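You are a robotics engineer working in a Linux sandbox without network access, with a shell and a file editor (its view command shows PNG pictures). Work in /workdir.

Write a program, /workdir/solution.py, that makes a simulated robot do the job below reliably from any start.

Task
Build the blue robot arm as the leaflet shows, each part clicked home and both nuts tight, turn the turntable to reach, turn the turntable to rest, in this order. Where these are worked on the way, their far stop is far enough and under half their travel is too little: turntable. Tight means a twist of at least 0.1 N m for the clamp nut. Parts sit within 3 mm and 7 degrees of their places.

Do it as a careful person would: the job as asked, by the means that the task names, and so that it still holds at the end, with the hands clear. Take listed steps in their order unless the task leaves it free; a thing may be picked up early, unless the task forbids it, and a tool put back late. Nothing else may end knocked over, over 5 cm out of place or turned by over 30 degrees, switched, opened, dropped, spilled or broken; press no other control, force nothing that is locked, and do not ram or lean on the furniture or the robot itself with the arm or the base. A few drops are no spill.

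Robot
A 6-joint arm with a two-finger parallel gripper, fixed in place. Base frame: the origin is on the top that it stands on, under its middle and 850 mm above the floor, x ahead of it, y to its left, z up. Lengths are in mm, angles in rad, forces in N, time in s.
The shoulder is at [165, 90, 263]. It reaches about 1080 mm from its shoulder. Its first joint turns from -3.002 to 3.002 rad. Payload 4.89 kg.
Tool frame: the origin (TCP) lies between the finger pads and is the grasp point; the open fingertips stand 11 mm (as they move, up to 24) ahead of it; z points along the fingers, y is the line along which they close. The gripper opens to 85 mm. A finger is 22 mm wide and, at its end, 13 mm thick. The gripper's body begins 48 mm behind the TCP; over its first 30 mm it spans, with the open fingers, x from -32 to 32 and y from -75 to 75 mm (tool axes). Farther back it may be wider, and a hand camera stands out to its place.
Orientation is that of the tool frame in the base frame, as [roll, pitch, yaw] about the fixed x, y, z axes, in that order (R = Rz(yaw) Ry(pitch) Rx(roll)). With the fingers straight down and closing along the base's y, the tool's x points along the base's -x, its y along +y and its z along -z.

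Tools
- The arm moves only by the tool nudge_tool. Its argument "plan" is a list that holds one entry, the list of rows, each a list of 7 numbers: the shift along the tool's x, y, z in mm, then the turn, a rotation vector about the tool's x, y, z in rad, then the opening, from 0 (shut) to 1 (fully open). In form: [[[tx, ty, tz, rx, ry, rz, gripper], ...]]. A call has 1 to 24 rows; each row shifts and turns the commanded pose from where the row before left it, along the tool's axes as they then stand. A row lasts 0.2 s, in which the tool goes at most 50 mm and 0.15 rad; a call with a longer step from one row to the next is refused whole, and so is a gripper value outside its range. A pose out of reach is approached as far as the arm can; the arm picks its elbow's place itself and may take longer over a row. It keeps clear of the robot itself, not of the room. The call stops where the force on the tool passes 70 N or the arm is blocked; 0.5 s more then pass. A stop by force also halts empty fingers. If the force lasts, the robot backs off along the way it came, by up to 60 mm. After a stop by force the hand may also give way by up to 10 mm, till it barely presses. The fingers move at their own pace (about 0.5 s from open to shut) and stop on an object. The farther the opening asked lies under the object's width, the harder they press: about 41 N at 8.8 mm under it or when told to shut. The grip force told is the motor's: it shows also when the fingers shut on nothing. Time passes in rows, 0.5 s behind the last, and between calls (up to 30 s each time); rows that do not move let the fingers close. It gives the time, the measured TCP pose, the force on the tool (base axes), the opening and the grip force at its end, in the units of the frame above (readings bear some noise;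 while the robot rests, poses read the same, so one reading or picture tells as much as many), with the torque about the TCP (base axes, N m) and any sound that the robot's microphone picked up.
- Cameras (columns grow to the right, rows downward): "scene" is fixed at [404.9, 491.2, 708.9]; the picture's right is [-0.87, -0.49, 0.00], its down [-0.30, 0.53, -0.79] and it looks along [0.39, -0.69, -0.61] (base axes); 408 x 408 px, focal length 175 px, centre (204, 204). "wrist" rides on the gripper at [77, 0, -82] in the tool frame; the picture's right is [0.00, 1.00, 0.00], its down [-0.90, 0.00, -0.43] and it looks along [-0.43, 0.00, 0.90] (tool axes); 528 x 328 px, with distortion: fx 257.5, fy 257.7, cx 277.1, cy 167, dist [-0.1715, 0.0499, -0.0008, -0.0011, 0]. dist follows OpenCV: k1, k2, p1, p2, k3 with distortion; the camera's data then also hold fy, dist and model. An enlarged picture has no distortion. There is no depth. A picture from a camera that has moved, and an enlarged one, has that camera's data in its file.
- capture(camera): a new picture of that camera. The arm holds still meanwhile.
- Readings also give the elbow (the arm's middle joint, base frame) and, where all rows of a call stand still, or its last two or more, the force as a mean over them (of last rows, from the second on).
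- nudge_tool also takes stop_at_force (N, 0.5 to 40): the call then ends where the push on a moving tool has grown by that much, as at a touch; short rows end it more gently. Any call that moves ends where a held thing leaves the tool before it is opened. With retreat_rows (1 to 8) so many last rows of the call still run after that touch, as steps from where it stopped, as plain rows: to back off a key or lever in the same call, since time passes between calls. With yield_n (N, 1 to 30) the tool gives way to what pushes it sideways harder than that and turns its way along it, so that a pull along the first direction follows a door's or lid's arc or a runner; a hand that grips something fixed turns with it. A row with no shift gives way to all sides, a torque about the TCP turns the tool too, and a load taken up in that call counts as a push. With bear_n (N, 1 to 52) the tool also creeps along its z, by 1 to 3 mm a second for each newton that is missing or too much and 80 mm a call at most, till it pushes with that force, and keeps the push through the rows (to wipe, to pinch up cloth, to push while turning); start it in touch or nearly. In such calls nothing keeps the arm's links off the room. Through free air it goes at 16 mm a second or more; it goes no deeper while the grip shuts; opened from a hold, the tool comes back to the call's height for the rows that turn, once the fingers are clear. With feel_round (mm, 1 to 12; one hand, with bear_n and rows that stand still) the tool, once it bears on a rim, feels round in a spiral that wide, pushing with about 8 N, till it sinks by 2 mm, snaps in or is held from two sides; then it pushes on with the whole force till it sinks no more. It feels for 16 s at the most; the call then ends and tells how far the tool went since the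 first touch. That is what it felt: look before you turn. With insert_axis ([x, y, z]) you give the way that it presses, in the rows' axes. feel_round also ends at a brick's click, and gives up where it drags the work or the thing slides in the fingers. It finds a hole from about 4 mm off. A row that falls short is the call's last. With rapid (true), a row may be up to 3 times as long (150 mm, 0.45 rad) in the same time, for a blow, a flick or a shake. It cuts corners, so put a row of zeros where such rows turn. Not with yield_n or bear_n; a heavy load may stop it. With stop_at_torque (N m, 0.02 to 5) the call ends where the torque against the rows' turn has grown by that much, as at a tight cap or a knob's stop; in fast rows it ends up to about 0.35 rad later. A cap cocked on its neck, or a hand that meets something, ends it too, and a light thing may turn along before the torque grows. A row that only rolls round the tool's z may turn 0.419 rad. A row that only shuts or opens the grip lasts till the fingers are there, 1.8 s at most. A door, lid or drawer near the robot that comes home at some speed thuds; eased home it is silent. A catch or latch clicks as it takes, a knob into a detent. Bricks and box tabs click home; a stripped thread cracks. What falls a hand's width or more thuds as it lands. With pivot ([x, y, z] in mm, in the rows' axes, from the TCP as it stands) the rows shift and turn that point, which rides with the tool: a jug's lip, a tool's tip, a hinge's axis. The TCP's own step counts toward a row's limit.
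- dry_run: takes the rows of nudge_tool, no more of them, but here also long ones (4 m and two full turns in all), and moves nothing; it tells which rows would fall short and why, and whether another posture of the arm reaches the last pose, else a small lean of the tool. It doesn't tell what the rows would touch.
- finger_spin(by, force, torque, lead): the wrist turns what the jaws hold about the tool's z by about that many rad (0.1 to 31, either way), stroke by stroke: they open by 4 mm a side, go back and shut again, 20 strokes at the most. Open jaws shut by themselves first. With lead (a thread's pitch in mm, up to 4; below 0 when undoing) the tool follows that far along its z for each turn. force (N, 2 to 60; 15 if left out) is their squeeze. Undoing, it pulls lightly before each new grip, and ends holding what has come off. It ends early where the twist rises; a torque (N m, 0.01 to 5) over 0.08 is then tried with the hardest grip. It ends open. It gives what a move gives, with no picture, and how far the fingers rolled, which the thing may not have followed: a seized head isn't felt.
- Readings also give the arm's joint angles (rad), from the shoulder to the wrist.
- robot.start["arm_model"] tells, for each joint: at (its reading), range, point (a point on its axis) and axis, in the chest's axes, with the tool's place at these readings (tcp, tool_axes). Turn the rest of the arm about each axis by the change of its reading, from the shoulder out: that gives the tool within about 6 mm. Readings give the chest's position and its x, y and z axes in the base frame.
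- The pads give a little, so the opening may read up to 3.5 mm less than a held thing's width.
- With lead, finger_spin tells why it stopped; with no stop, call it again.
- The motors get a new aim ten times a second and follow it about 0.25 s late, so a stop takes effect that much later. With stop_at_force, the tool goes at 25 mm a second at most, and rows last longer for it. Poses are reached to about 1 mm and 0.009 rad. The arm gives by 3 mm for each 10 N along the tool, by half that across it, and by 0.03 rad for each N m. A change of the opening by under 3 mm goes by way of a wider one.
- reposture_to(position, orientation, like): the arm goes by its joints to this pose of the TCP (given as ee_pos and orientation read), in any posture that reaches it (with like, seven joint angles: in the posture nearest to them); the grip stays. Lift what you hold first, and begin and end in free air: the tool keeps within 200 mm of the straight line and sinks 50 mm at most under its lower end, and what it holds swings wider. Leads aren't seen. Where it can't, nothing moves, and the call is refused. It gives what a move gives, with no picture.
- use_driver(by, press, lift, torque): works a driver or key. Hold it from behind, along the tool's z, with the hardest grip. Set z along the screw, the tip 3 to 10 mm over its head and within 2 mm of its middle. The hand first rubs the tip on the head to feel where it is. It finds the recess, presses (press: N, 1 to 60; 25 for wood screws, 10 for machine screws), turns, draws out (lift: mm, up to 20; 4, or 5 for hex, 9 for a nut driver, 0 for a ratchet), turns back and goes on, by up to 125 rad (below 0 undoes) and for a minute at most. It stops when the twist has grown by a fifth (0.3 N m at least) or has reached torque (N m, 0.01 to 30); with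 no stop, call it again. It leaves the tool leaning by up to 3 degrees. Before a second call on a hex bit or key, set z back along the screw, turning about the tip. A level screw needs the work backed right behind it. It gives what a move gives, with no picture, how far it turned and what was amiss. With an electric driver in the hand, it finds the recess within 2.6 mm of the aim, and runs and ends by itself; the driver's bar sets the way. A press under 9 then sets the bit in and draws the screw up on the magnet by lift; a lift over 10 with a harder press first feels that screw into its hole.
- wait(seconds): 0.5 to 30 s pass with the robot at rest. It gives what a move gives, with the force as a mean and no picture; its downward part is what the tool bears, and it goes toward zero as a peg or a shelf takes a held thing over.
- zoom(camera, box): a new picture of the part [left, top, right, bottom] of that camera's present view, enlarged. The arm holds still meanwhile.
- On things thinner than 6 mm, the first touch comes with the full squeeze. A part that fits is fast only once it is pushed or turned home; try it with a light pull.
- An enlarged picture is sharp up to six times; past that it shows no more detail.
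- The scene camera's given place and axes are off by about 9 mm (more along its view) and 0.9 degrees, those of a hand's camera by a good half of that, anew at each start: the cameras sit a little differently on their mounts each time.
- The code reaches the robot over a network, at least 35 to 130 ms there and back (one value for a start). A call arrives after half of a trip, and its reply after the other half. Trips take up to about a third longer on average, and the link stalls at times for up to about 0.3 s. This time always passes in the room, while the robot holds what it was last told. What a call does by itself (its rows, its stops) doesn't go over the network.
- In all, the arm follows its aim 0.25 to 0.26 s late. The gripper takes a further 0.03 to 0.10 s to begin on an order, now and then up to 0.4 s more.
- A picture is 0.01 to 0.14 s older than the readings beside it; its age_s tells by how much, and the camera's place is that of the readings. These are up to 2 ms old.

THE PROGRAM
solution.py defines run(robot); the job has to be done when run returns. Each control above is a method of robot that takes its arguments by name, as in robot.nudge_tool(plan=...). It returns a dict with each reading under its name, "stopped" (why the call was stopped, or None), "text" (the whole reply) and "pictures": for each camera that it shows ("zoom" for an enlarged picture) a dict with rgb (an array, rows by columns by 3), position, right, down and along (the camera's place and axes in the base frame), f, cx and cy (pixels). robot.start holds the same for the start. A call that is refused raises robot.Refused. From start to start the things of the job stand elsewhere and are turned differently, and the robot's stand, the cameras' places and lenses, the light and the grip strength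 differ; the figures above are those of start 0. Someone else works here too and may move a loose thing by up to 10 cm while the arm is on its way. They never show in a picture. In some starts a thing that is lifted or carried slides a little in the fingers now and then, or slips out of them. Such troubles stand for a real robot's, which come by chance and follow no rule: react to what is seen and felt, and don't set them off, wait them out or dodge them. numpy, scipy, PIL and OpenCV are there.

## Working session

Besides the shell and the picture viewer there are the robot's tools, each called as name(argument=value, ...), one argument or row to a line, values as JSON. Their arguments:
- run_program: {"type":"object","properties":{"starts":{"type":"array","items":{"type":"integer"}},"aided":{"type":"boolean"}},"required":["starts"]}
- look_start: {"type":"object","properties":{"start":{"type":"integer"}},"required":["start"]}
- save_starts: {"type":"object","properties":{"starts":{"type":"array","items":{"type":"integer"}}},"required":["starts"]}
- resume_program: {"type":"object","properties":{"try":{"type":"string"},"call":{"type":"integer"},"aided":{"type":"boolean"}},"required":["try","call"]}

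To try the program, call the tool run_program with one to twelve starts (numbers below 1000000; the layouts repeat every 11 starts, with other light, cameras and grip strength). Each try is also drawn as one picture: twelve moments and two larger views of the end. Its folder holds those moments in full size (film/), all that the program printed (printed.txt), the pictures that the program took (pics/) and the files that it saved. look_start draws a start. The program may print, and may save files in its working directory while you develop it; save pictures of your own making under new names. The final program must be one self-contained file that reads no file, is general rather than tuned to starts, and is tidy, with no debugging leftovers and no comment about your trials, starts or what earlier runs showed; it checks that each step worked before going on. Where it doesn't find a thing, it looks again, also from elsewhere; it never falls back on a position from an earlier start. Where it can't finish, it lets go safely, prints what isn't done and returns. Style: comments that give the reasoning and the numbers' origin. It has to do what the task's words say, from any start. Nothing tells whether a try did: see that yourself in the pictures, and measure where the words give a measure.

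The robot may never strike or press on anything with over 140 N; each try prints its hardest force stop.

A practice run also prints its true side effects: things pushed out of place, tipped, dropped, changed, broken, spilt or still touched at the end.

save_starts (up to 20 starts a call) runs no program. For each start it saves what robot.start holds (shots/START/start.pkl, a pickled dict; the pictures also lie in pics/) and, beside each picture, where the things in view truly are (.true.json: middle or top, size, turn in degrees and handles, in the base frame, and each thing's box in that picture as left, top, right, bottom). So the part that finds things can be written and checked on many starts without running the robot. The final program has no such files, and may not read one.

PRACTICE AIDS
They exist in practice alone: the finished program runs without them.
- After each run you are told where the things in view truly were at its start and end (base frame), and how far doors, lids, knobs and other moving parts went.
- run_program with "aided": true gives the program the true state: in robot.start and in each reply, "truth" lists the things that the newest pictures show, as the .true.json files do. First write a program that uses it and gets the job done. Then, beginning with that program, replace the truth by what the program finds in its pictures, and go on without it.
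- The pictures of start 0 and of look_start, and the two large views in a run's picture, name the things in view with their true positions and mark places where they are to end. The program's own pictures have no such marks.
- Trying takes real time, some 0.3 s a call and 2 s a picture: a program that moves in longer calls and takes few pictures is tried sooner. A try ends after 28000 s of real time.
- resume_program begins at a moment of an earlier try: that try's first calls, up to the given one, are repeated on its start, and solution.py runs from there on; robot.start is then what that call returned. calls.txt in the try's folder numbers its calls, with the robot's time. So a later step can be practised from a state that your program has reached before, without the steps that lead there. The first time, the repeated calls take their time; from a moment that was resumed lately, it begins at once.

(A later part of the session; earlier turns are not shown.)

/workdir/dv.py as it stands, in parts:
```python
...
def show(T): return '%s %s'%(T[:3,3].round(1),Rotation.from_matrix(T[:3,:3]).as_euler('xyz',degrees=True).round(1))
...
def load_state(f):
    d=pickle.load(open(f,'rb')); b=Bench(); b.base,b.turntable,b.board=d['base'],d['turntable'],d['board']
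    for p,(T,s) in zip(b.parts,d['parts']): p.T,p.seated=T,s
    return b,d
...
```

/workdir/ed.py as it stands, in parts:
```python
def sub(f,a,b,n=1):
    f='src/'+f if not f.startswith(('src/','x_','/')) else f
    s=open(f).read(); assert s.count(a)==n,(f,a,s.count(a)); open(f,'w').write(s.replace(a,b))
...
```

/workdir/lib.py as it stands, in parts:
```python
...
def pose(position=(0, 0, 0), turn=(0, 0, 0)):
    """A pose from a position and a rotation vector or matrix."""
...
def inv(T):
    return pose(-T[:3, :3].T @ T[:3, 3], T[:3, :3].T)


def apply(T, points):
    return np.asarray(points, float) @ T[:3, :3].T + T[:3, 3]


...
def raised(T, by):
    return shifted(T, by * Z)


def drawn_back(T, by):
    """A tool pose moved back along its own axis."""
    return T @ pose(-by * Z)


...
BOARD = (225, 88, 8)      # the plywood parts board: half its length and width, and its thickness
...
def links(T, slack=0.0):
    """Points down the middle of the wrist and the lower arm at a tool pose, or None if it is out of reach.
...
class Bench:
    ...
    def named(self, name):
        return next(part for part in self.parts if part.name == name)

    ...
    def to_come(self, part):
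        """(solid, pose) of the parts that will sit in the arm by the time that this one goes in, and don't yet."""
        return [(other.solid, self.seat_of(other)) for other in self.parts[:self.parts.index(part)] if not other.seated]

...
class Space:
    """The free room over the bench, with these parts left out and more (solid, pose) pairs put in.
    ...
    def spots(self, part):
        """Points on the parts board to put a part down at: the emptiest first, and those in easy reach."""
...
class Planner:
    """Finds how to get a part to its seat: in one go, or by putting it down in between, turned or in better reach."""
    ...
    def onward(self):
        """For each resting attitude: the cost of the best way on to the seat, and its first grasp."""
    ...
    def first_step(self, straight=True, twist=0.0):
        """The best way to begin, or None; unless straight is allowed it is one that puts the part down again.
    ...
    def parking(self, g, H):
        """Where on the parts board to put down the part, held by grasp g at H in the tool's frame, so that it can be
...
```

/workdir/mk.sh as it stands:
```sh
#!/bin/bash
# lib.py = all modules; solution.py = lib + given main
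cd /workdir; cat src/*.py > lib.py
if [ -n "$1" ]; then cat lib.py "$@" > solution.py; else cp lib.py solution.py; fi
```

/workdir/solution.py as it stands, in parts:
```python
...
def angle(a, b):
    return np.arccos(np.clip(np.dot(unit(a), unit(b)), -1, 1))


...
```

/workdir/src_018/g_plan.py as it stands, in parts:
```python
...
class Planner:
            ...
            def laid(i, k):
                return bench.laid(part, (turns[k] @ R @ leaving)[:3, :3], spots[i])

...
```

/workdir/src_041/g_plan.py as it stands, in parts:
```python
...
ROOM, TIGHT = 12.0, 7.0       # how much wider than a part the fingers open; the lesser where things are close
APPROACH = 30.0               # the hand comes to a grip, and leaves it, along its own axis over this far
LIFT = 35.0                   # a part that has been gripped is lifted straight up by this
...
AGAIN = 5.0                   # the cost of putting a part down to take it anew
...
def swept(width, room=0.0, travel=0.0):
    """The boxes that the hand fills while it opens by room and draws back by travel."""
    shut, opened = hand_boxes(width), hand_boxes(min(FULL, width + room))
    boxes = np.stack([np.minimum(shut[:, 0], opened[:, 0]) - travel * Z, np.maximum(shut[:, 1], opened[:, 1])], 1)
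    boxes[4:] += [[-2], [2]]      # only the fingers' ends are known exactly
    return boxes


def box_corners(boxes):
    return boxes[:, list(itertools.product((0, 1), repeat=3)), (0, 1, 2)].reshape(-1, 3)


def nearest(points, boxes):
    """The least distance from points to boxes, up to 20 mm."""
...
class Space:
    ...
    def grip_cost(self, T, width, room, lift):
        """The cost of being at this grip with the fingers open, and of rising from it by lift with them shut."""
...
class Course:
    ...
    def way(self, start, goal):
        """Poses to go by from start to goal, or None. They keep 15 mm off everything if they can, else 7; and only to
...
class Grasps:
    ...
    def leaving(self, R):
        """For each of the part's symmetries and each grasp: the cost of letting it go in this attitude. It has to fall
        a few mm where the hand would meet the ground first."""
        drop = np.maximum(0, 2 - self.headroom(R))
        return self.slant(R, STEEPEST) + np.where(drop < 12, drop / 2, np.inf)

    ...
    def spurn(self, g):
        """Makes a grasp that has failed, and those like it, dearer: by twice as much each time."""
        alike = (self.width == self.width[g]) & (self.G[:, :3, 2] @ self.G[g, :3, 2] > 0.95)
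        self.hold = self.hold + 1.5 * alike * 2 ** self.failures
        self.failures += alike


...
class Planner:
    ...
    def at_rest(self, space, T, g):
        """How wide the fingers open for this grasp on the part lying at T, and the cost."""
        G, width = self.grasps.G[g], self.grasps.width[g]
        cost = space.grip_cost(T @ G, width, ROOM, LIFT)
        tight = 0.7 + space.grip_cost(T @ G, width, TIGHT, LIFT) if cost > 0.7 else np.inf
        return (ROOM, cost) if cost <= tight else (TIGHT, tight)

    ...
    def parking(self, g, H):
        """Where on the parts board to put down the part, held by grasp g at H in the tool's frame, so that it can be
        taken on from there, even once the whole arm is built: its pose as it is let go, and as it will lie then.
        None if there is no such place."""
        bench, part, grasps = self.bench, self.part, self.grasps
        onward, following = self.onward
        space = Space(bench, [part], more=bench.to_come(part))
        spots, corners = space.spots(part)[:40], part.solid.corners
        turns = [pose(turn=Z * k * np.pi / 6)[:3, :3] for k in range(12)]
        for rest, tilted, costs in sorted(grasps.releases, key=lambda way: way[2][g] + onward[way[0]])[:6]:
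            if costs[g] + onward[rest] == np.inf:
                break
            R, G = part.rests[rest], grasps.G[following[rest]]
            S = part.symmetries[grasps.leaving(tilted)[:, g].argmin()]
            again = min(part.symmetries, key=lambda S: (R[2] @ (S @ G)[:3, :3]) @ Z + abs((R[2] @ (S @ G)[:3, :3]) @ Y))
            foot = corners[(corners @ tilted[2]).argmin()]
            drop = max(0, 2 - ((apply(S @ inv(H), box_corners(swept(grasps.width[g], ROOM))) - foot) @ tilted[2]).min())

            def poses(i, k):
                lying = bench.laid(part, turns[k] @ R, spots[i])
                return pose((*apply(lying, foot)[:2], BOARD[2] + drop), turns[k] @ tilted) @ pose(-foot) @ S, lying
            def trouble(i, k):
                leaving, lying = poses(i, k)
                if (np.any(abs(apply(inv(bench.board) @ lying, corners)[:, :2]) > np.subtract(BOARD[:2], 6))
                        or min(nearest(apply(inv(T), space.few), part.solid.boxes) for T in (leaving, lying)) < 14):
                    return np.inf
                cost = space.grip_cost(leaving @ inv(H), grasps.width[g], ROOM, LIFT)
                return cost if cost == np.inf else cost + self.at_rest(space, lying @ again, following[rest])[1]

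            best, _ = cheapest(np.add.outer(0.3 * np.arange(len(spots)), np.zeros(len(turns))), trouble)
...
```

```bash
cd /workdir; cat x_log.py | head -120; ls runs/044_start135 | head -30
```

```text
# ======== dev logging
import time,pickle,os,traceback
np.set_printoptions(suppress=True,precision=1,linewidth=250)
LOGF=open('log.txt','w',buffering=1); T00=time.time(); JOB=[None]; NV=[0]; NOW=[0]; DRIFT=[0]; GF=[0]
def L(*a): print('%4.0f'%(NOW[0]),*a,file=LOGF)
def show(T): return '%s%s'%(T[:3,3],Rotation.from_matrix(T[:3,:3]).as_euler('xyz',degrees=True))
def wrapm(cls,name,before=None,after=None):
    f=getattr(cls,name)
    def g(self,*a,**k):
        c=before(self,*a,**k) if before else None
        r=f(self,*a,**k)
        if after: after(self,r,c,*a,**k)
        return r
    setattr(cls,name,g)
def overlay(view,items,tag):
    im=(255*np.clip(view.rgb[...,::-1]*.85,0,1)**.6).astype(np.uint8).copy()
    for solid,T in items:
        e=Edges(solid,T,view,1,[i for i in items if i[0] is not solid],500)
        if len(e.points):
            for p,s in zip(view.project(apply(T,e.points))[0],e.support(T)): cv2.circle(im,tuple(int(k) for k in p*16),12,(0,255,255) if s>.3 else (255,0,255),-1,cv2.LINE_AA,4)
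    NV[0]+=1; cv2.putText(im,'%d %s'%(NV[0],tag),(3,14),0,.5,(0,0,255),1); cv2.imwrite('o%03d.jpg'%NV[0],im); return 'o%d'%NV[0]
STD=('time','ee_pos','orientation','wrist_force','ft_torque','width','grasp_force','joint angles','elbow',"joints allow a turn about the tool's z of",'chest position','chest axes')
def a_call(s,r,c,name,**k):
    extra=[l[:110].replace('the force on the tool changed by as much as was asked','force').split('; the commanded')[0] for l in r['text'].split('\n') if l.split(':')[0] not in STD and l and not l.startswith('mean force')]
    j=JOB[0]; NOW[0]=r['time']; GF[0]=r['grasp_force']
    if name=='wait': DRIFT[0]=gap(c,s.T)[0]
    if extra or 'bear_n' in k:
        L('    ',name[:6],{a:b for a,b in k.items() if a in('bear_n','stop_at_force')},('h=%.1f'%j.height() if j.held else s.T[:3,3]),'F',s.force,'w%.1f'%s.width,extra)
wrapm(Robot,'call',before=lambda s,*a,**k:s.T,after=a_call)
wrapm(Job,'calibrate',after=lambda s,r,c,*a:L('calibrated',r,show(s.bench.base),s.arm.mount[:3,3],rotvec(s.arm.mount)*1000))
wrapm(Job,'handle',before=lambda s,p,straight=True:L('==',p.name,'' if straight else 'ASIDE','rt %.0f cpu %.0f'%(time.time()-T00,time.process_time())))
wrapm(Bench,'search',after=lambda s,r,c,parts,views,*a:L('  search',len(views),{p.name[:9]:round(float(v),2) for p,v in r.items()}))
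wrapm(Bench,'examine',before=lambda s,p,v:p.T,after=lambda s,r,c,p,v:L('  examine %.2f'%r[1],show(r[0]),'moved %.1f %.2f'%gap(c,r[0],p.solid.centre),[overlay(w,[(p.solid,r[0])],p.name) for w in v]))
wrapm(Bench,'track',before=lambda s,*a,**k:s.turntable,after=lambda s,r,c,v,*a,**k:L('  track %.2f'%r,show(inv(c)@s.turntable),'angle %.1f'%np.degrees(s.turned),[overlay(w,list(zip(s.built(),(s.base,s.turntable)))+([(JOB[0].held.solid,JOB[0].arm.T@JOB[0].H)] if JOB[0].held else []),'track') for w in v]))
def a_sits(s,r,c,p,v,*a):
    seat=s.seat_of(p); bl=s.things(but=[p]); T,sup=fit(p.solid,seat,v,(2,1),bl,(.5,.5,.1,.01,.01,.01)); F,o=fit(p.solid,seat,v,(5,2.5,1),bl,(2,2,3,.1,.1,.1))
    L('  sits',p.name,r>=FAIR,'%.2f %.2f'%(sup,o),show(inv(seat)@F),[overlay(w,[(p.solid,T)],'sits') for w in v] if r<FAINT or len(v)==1 else '')
wrapm(Bench,'in_seat',after=a_sits)
def b_take(s,p,st,v):
    gr=p.grasps; G=gr.G[st.g]; T=st.T@G; w=gr.width[st.g]
    L('  take w%.1f+%d tip%s dir%s lean %.0f roll %.1f cost %.1f'%(w,st.room,apply(G,Z*fingertip(w)).round(0),G[:3,2]+0,np.degrees(angle(T[:3,2],-Z)),roll_of(T),st.cost),'seat' if st.straight else 'PARK','twist %.2f'%st.twist if st.twist else '')
wrapm(Job,'take',before=b_take,after=lambda s,r,c,p,st,v:L('  holds w%.1f %.0fN'%(s.arm.width,GF[0]),show(s.H@p.grasps.G[st.g])))
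def a_regard(s,r,c,view):
    p=s.held; sup=lambda H:borne_out([Edges(p.solid,s.arm.T@H,view,1,(),400)],s.arm.T@H)
    pads=pose(Z*(fingertip(s.arm.width)-4)); D=inv(pads)@s.H@inv(c)@pads
    L('  regard %.2f %.2f drift %.1f'%(sup(c),sup(s.H),DRIFT[0]),show(D),'SLIP' if max(np.divide(gap(D,np.eye(4)),(1.5,.06)))>1 else '')
wrapm(Job,'regard',before=lambda s,v:s.H,after=a_regard)
wrapm(Planner,'parking',after=lambda s,r,c,g,H:L('  parking',*([show(T) for T in r] if r else ['NONE'])))
wrapm(Planner,'shove',after=lambda s,r,c:L('  shove',r and (show(r[1]),r[0],r[2])))
wrapm(Job,'seek_base',before=lambda s:s.bench.base,after=lambda s,r,c:L('  SOUGHT BASE',show(inv(c)@s.bench.base)))
wrapm(Job,'is_fast',after=lambda s,r,c:r and L('  FAST'))
wrapm(Job,'press_home',after=lambda s,r,c:L('  home',r,show(inv(s.bench.seat_of(s.held))@s.arm.T@s.H)))
wrapm(Job,'turn_to',after=lambda s,r,c,g:L('turned',r,'%.1f'%np.degrees(s.bench.turned)))
def dump(j,name): pickle.dump(dict(base=j.bench.base,turntable=j.bench.turntable,board=j.bench.board,parts=[(p.T,p.seated) for p in j.bench.parts],T=j.arm.T,H=j.H,held=j.held and j.held.name,width=j.arm.width),open(name,'wb'))
_init=Setback.__init__
def _si(s,*a): _init(s,*a); L('  SETBACK',*a); dump(JOB[0],'state%04d.pkl'%NOW[0])
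Setback.__init__=_si
def run(robot):
    job=JOB[0]=Job(robot)
    try: job.do()
    except (Stuck,Setback,robot.Refused) as t: print('Giving up',t); L('GIVING UP',traceback.format_exc())
    except Exception: print('CRASH',traceback.format_exc()[-600:]); L('CRASH',traceback.format_exc()); return
    job.finish(); L('END rt %.0f cpu %.0f'%(time.time()-T00,time.process_time()))
calls.txt
film
film.png
log.txt
o001.jpg
o002.jpg
o003.jpg
o004.jpg
o005.jpg
o006.jpg
o007.jpg
o008.jpg
o009.jpg
o010.jpg
o011.jpg
o012.jpg
o013.jpg
o014.jpg
o015.jpg
o016.jpg
o017.jpg
o018.jpg
o019.jpg
o020.jpg
o021.jpg
o022.jpg
o023.jpg
o024.jpg
o025.jpg
o026.jpg
```

```bash
cd /workdir; ls runs/044_start135/*.pkl; sed -n 20,33p runs/044_start120/log.txt | cut -c1-200; sed -n 60,80p runs/044_start120/log.txt | cut -c1-200
cat > t_loop.py <<'E'
from dv import *
b,d=load_state('runs/044_start135/state0272.pkl')
p=b.named('left clamp nut')
p.T=pose((533.5,-527.3,20.9),Rotation.from_euler('xyz',(180,0,-63),degrees=True).as_matrix())
print(show(b.board),show(b.base))
t=time.time(); pl=Planner(b,p); st=pl.first_step(); gr=p.grasps; g=st.g
print(st.g,st.cost,gr.G[g][:3,2],time.time()-t, pl.onward)
for rest,tilted,costs in sorted(gr.releases,key=lambda w:w[2][g]+pl.onward[0][w[0]])[:14]:
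    print(rest,p.rests[rest][2],tilted[2],costs[g]+pl.onward[0][rest])
t=time.time(); r=pl.parking(g,inv(gr.G[g])); print([show(x) for x in r],time.time()-t)
sp=Space(b,[p],more=b.to_come(p)); print(len(sp.spots(p)), sp.spots(p)[:40:4])
E
python t_loop.py
```

```text
runs/044_start135/state0204.pkl
runs/044_start135/state0271.pkl
 212   examine 0.56 [618.6  29.    8. ][-0.   0.1  8. ] moved 0.1 3.14 ['o7', 'o8']
 212   seen z-axis 1.00 support 0.56
 212   take w16.7+12 tip[-0.  0.  8.] dir[0.3 0.  1. ] lean 15 roll -0.1 cost 35.6 PARK 
 224   SETBACK it no longer lies where it did
 224 == left clamp nut  rt 366 cpu 157
 231   examine 0.55 [618.6  29.    8. ][-0.  -0.1  6.3] moved 0.0 3.14 ['o9', 'o10']
 231   seen z-axis 1.00 support 0.55
 231   take w16.7+12 tip[-0.  0.  8.] dir[0.3 0.  1. ] lean 15 roll -0.0 cost 35.6 PARK 
 242   SETBACK it no longer lies where it did
 242 == left clamp nut  rt 385 cpu 164
 250   examine 0.51 [618.6  29.    8. ][-0.   0.   7.9] moved 0.1 3.14 ['o11', 'o12']
 250   seen z-axis 1.00 support 0.51
 250   take w16.7+12 tip[-0.  0.  8.] dir[0.3 0.  1. ] lean 15 roll -0.1 cost 35.6 PARK 
 264   SETBACK it no longer lies where it did
 378   SETBACK dev: on its head now
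 378 == left clamp nut  rt 506 cpu 199
 387   examine 0.52 [691.4   3.9  20.9][-180.    -0.1  148.8] moved 0.2 3.14 ['o21', 'o22']
 387   seen z-axis -1.00 support 0.52
 387   take w16.7+12 tip[-0.  0.  8.] dir[0.3 0.  1. ] lean 15 roll 0.1 cost 35.6 PARK 
 407   holds w16.8 35N [0.  0.  0.1][0.  0.3 0. ]
 407   parking [650.7  21.5  21.8][-180.    72.8  -90. ] [650.7  18.5  16.3][ 90. -45. 180.]
 412   regard 0.48 0.57 drift 0.1 [-0.1  0.4 -0.1][ 0.3  0.2 -0.1] 
 418 == left clamp nut  rt 537 cpu 206
 428   examine 0.61 [648.   18.4  16.3][-180.   -89.9   93.8] moved 3.1 0.79 ['o23', 'o24']
 428   seen z-axis -0.00 support 0.61
 428   take w16.7+12 tip[-3.  0.  3.] dir[ 0.5  0.  -0.9] lean 60 roll -1.3 cost 14.0 PARK 
 444   holds w16.6 35N [-0.1  0.  -0.1][ 0.  -0.1  0. ]
 444   parking [691.    4.9   9.6][-0.  17.2 15. ] [690.7   4.8   8.1][  0.   0. 150.]
 452   regard 0.45 0.58 drift 0.2 [-0.3  0.  -0.2][-0.3  0.4  0.1] 
 455      nudge_ {'stop_at_force': 3} h=-86.3 F [ 0.4 -0.9 -0.2] w16.6 ['stopped in row 10: force']
 459 == left clamp nut  rt 566 cpu 209
 465   examine 0.56 [691.2   5.    8. ][ -0.2   0.1 154.9] moved 0.5 0.09 ['o25', 'o26']
 465   seen z-axis 1.00 support 0.56
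 465   RIGHTED 0.9999955551075097
 465 GIVING UP Traceback (most recent call last):Traceback (most recent call last):
  File "/workdir/t_loop.py", line 2, in <module>
    b,d=load_state('runs/044_start135/state0272.pkl')
        ~~~~~~~~~~^^^^^^^^^^^^^^^^^^^^^^^^^^^^^^^^^^^
  File "/workdir/dv.py", line 52, in load_state
    d=pickle.load(open(f,'rb')); b=Bench(); b.base,b.turntable,b.board=d['base'],d['turntable'],d['board']
                  ~~~~^^^^^^^^
FileNotFoundError: [Errno 2] No such file or directory: 'runs/044_start135/state0272.pkl'
```

```bash
cd /workdir; sed -i 's/state0272/state0271/' t_loop.py; python t_loop.py; grep -n "def spots" -A22 src/g_plan.py; grep -n "def grip_cost" -A28 src/g_plan.py
```

```text
[ 505.8 -498.5    0. ] [  0.    0.  -44.9] [ 760.4 -469.3    0. ] [  0.    0.  -45.1]
32 35.60437142295224 [0.26 0.   0.97] 11.012051820755005 ([np.float64(35.617939462523424), np.float64(2.2046147422824527), np.float64(13.882671503702305), np.float64(11.279997854116552)], [np.int64(32), np.int64(266), np.int64(225), np.int64(185)])
2 [ 0.71  0.71 -0.  ] [ 0.68  0.68 -0.3 ] 24.793019636754345
2 [ 0.71  0.71 -0.  ] [ 0.53  0.82 -0.21] 25.652703400661743
2 [ 0.71  0.71 -0.  ] [ 0.82  0.53 -0.21] 25.65270340066177
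0 [-0. -0. -1.] [ 0.  0. -1.] 35.963529968291326
0 [-0. -0. -1.] [ 0.21  0.21 -0.96] 37.42353090163097
0 [-0. -0. -1.] [-0.21  0.21 -0.96] 37.42396502470714
0 [-0. -0. -1.] [ 0.21 -0.21 -0.96] 37.42396502470714
0 [-0. -0. -1.] [-0.21 -0.21 -0.96] 37.42439914778331
0 [-0. -0. -1.] [-0.    0.3  -0.96] 37.42486104595933
0 [-0. -0. -1.] [ 0.3   0.   -0.96] 37.42486104595933
0 [-0. -0. -1.] [ 0.   -0.3  -0.96] 37.425474988701396
0 [-0. -0. -1.] [-0.3  -0.   -0.96] 37.425474988701396
0 [-0. -0. -1.] [ 0.4   0.4  -0.83] 38.26167841567672
0 [-0. -0. -1.] [-0.4   0.4  -0.83] 38.2625078829076
['[ 534.1 -526.7   21.1] [180.   0. -60.]', '[ 534.1 -526.7   20.8] [180.   0. -60.]'] 3.936239004135132
147 [[ 534.1  -526.72    8.  ]
 [ 463.2  -427.86    8.  ]
 [ 449.09 -442.03    8.  ]
 [ 434.97 -456.2     8.  ]
 [ 548.26 -540.84    8.  ]
 [ 505.86 -555.06    8.  ]
 [ 647.39 -611.37    8.  ]
 [ 633.27 -625.54    8.  ]
 [ 477.37 -441.98    8.  ]
 [ 435.08 -512.76    8.  ]]
130:    def spots(self, part):
131-        """Points on the parts board to put a part down at: the emptiest first, and those in easy reach."""
132-        spots = apply(self.bench.board, [(x, y, BOARD[2]) for x in range(-200, 201, 20) for y in range(-60, 61, 20)])
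133-        taken = np.vstack([self.few, *self.bench.felt])
134-        free = np.array([np.linalg.norm((taken - spot)[:, :2], axis=1).min() for spot in spots])
135-        far = np.linalg.norm((spots - FIRST_AXIS)[:, :2], axis=1)
136-        inside = (BOARD[:2] - abs(apply(inv(self.bench.board), spots)[:, :2])).min(1)
137-        return spots[np.argsort((np.maximum(0, part.solid.reach + 45 - free) / 20) ** 2 + ((far - 630) / 200) ** 2
138-                                + (np.maximum(0, part.solid.reach + 25 - inside) / 20) ** 2)]
139-
140-    def stance(self, target, distance, rolls, acrosses, unlike=None, aside=0.3):
141-        """A free tool pose from which the camera sees target, at this distance and one of these rolls and angles
142-        across the picture. Given a choice it looks from 30 degrees off plumb, and unlike another sight line."""
143-        poses, costs = [], []
144-        for lean, roll in itertools.product(leanings((0.15, 0.3, 0.45, 0.6, 0.8)), rolls):
145-            R = tool_pose(target, -Z - lean, roll)[:3, :3]
146-            for across in acrosses:
147-                ray = R @ unit([-np.tan(aside), np.tan(across), 1])
148-                poses.append(pose(target - distance * ray - R @ CAMERA[:3, 3], R))
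149-                costs.append(4 * lean @ lean + 0.2 * abs(roll)
150-                             + (len(acrosses) > 1) * ((angle(ray, -Z) - 0.55) / 0.25) ** 2
151-                             + (0 if unlike is None else (max(0, 0.9 - angle(ray, unlike)) / 0.2) ** 2))
152-        blockers = [(solid, T) for solid, T in self.things if apply(T, solid.corners)[:, 2].max() > target[2] + 60]
120:    def grip_cost(self, T, width, room, lift):
121-        """The cost of being at this grip with the fingers open, and of rising from it by lift with them shut."""
122-        if links(T) is None or links(drawn_back(T, APPROACH)) is None or links(raised(T, lift)) is None:
123-            return np.inf
124-        cost = crowding(self.clearance(T, swept(width, room, APPROACH)))
125-        for height in (0.3 * lift, lift):
126-            if cost < np.inf and self.clearance(raised(T, height), swept(width)) < 2:
127-                return np.inf
128-        return cost + 0.03 * roll_of(T) ** 2
129-
130-    def spots(self, part):
131-        """Points on the parts board to put a part down at: the emptiest first, and those in easy reach."""
132-        spots = apply(self.bench.board, [(x, y, BOARD[2]) for x in range(-200, 201, 20) for y in range(-60, 61, 20)])
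133-        taken = np.vstack([self.few, *self.bench.felt])
134-        free = np.array([np.linalg.norm((taken - spot)[:, :2], axis=1).min() for spot in spots])
135-        far = np.linalg.norm((spots - FIRST_AXIS)[:, :2], axis=1)
136-        inside = (BOARD[:2] - abs(apply(inv(self.bench.board), spots)[:, :2])).min(1)
137-        return spots[np.argsort((np.maximum(0, part.solid.reach + 45 - free) / 20) ** 2 + ((far - 630) / 200) ** 2
138-                                + (np.maximum(0, part.solid.reach + 25 - inside) / 20) ** 2)]
139-
140-    def stance(self, target, distance, rolls, acrosses, unlike=None, aside=0.3):
141-        """A free tool pose from which the camera sees target, at this distance and one of these rolls and angles
142-        across the picture. Given a choice it looks from 30 degrees off plumb, and unlike another sight line."""
143-        poses, costs = [], []
144-        for lean, roll in itertools.product(leanings((0.15, 0.3, 0.45, 0.6, 0.8)), rolls):
145-            R = tool_pose(target, -Z - lean, roll)[:3, :3]
146-            for across in acrosses:
147-                ray = R @ unit([-np.tan(aside), np.tan(across), 1])
148-                poses.append(pose(target - distance * ray - R @ CAMERA[:3, 3], R))
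```

```bash
cd /workdir; cat >> t_loop.py <<'E'
bench,part,grasps=b,p,gr; onward,following=pl.onward; space=sp; H=inv(gr.G[g]); corners=part.solid.corners
turns = [pose(turn=Z * k * np.pi / 6)[:3, :3] for k in range(12)]
spots=space.spots(part)
for rest, tilted, costs in sorted(grasps.releases, key=lambda way: way[2][g] + onward[way[0]])[:3]:
    R, G = part.rests[rest], grasps.G[following[rest]]
    S = part.symmetries[grasps.leaving(tilted)[:, g].argmin()]
    again = min(part.symmetries, key=lambda S: (R[2] @ (S @ G)[:3, :3]) @ Z + abs((R[2] @ (S @ G)[:3, :3]) @ Y))
    foot = corners[(corners @ tilted[2]).argmin()]
    drop = max(0, 2 - ((apply(S @ inv(H), box_corners(swept(grasps.width[g], ROOM))) - foot) @ tilted[2]).min())
    c=collections.Counter(); t=time.time()
    for i in range(len(spots)):
      for k in range(12):
        lying = bench.laid(part, turns[k] @ R, spots[i]); leaving=pose((*apply(lying, foot)[:2], BOARD[2] + drop), turns[k] @ tilted) @ pose(-foot) @ S
        if np.any(abs(apply(inv(bench.board) @ lying, corners)[:, :2]) > np.subtract(BOARD[:2], 6)): w='edge'
        elif min(nearest(apply(inv(T), space.few), part.solid.boxes) for T in (leaving, lying)) < 14: w='near'
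        else:
            T=leaving@inv(H)
            if links(T) is None or links(drawn_back(T, APPROACH)) is None or links(raised(T, LIFT)) is None: w='reach'
            elif space.grip_cost(T, grasps.width[g], ROOM, LIFT)==np.inf: w='leave'
            elif pl.at_rest(space, lying @ again, following[rest])[1]==np.inf: w='again'
            else: w='OK'
        c[i<40,w]+=1
    print(drop,sorted(c.items()),time.time()-t)
E
python t_loop.py | tail -3; grep -n "def clearance" -B22 -A16 src/g_plan.py
```

```text
2.0208261121572586 [((False, 'again'), 11), ((False, 'leave'), 73), ((False, 'near'), 946), ((False, 'reach'), 254), ((True, 'again'), 27), ((True, 'leave'), 157), ((True, 'near'), 2), ((True, 'reach'), 294)] 3.8071906566619873
3.585035098842585 [((False, 'again'), 8), ((False, 'leave'), 68), ((False, 'near'), 942), ((False, 'reach'), 266), ((True, 'again'), 7), ((True, 'leave'), 167), ((True, 'reach'), 306)] 3.8515660762786865
3.585035098842597 [((False, 'again'), 6), ((False, 'leave'), 74), ((False, 'near'), 938), ((False, 'reach'), 266), ((True, 'again'), 11), ((True, 'leave'), 162), ((True, 'reach'), 307)] 3.604428768157959
93-            self.points = np.vstack([self.few, points[np.linalg.norm(points - near, axis=1) < 100]])
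94-        self.tall = self.few[self.few[:, 2] > 45]
95-
96-    def off_furniture(self, points, radius=0.0):
97-        """The leaflet leans on its stand right behind the base, before a cabinet: all stays in front of both."""
98-        _, y, z = apply(inv(self.bench.base), points).T
99-        return np.all((y + 1.2 * radius < np.minimum(75 + 0.7 * z, 260)) | (z - radius > 450))
100-
101-    def arm_fits(self, T, slack=0.0):
102-        points, radius = links(T, slack), LINK - slack
103-        if points is None:
104-            return False
105-        points = np.vstack([points, (points[1:] + points[:-1]) / 2])
106-        return (points[:, 2].min() > radius + 15 and self.off_furniture(points, radius)
107-                and np.square(self.tall[:, None] - points).sum(2).min(initial=np.inf) > radius ** 2)
108-
109-    def room_round(self, T, boxes):
110-        """How far boxes at this pose stay from everything."""
111-        corners = apply(T, box_corners(boxes))
112-        over = over_ground((corners[:, 2] - self.bench.ground(corners, spare=2)).min())
113-        return min(over, nearest(apply(inv(T), self.points), boxes)) if over and self.off_furniture(corners) else 0.0
114-
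115:    def clearance(self, T, boxes):
116-        """How far the hand, given as boxes, stays from everything at this tool pose (0 where the arm can't be so)."""
117-        room = self.room_round(T, boxes)
118-        return room if room and self.arm_fits(T) else 0.0
119-
120-    def grip_cost(self, T, width, room, lift):
121-        """The cost of being at this grip with the fingers open, and of rising from it by lift with them shut."""
122-        if links(T) is None or links(drawn_back(T, APPROACH)) is None or links(raised(T, lift)) is None:
123-            return np.inf
124-        cost = crowding(self.clearance(T, swept(width, room, APPROACH)))
125-        for height in (0.3 * lift, lift):
126-            if cost < np.inf and self.clearance(raised(T, height), swept(width)) < 2:
127-                return np.inf
128-        return cost + 0.03 * roll_of(T) ** 2
129-
130-    def spots(self, part):
131-        """Points on the parts board to put a part down at: the emptiest first, and those in easy reach."""
```

View /workdir/runs/044_start135/film.png

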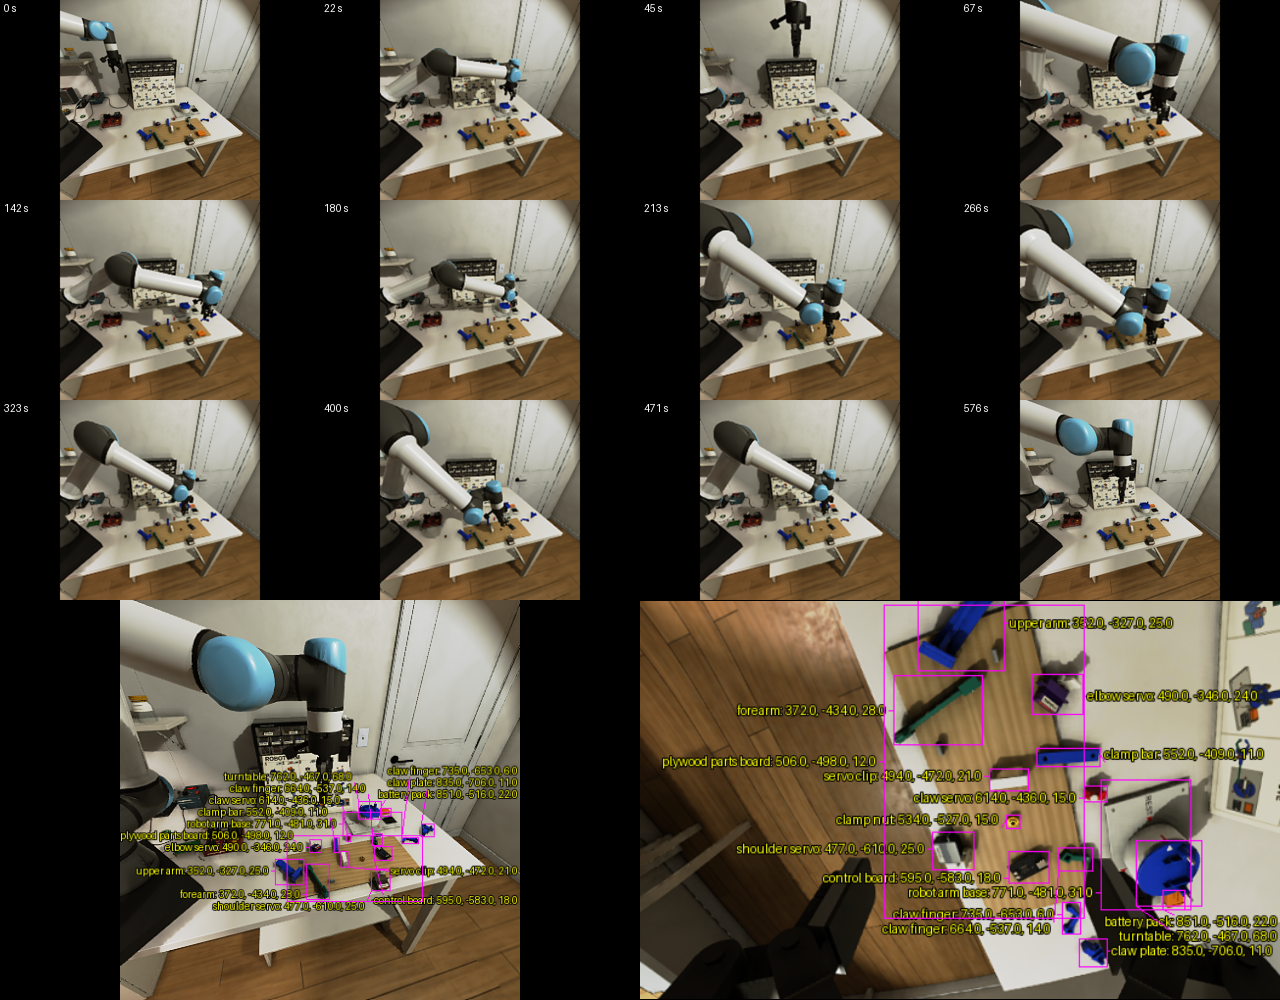

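```bash
cd /workdir; grep -n "^AGAIN" src/*.py; cat > e11.py <<'E'
from ed import sub
sub('src/g_plan.py','''        for rest, tilted, costs in sorted(grasps.releases, key=lambda way: way[2][g] + onward[way[0]])[:6]:
            if costs[g] + onward[rest] == np.inf:
                break
''','''        # On a crowded board it may be turned over at a place that doesn't suit the next grasp, and be moved once more.
        ways = [(costs[g] + onward[rest] + AGAIN * once_more, rest, tilted, once_more)
                for rest, tilted, costs in grasps.releases for once_more in (False, True)]
        for total, rest, tilted, once_more in sorted(ways, key=lambda way: way[0])[:6]:
            if total == np.inf:
                break
''')
sub('src/g_plan.py','''                return cost if cost == np.inf else cost + self.at_rest(space, lying @ again, following[rest])[1]
''','''                if once_more or cost == np.inf:
                    return cost
                return cost + self.at_rest(space, lying @ again, following[rest])[1]
''')
E
python e11.py; ./mk.sh; cat > t_loop.py <<'E'
from dv import *
b,d=load_state('runs/044_start135/state0271.pkl')
p=b.named('left clamp nut')
p.T=pose((533.5,-527.3,20.9),Rotation.from_euler('xyz',(180,0,-63),degrees=True).as_matrix())
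for n in range(7):
    t=time.time(); pl=Planner(b,p); st=pl.first_step(); gr=p.grasps
    if st is None: print('none'); break
    g=st.g; print(n,'grasp',g,'lean %.0f'%np.degrees(angle((st.T@gr.G[g])[:3,2],-Z)),'cost %.1f'%st.cost,st.straight)
    if st.straight: break
    r=pl.parking(g,inv(gr.G[g]))
    if r is None: print('  no room'); gr.spurn(g); continue
    print('  ',[show(x) for x in r],'%.0fs'%(time.time()-t)); p.T=r[1]
E
python t_loop.py; awk 'length>120' solution.py | wc -l
```

```text
src/g_plan.py:8:AGAIN = 5.0                   # the cost of putting a part down to take it anew
0 grasp 32 lean 15 cost 35.6 False
   ['[ 466.1 -426.2   21.7] [-180.    72.8   30. ]', '[ 468.7 -424.7   16.3] [ 90. -45. -60.]'] 17s
1 grasp 144 lean 15 cost 14.1 False
   ['[ 548.  -512.7    9.6] [   0.    17.2 -135. ]', '[ 548.2 -512.6    8. ] [0. 0. 0.]'] 1s
2 grasp 267 lean 0 cost 2.2 True
0
```

```bash
cd /workdir; ./mk.sh; python -c "import solution; print(solution.run)"; grep -nE "open\(['\"]|pickle|imwrite|wrapm|truth|\bL\(|start [0-9]|trial" solution.py; python -m pyflakes solution.py 2>/dev/null | head; wc -l solution.py; rm -rf src_045; cp -r src src_045; cp solution.py solution_045_final.py
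```

```text
<function run at 0x7f22869d77e0>
2567 solution.py
```

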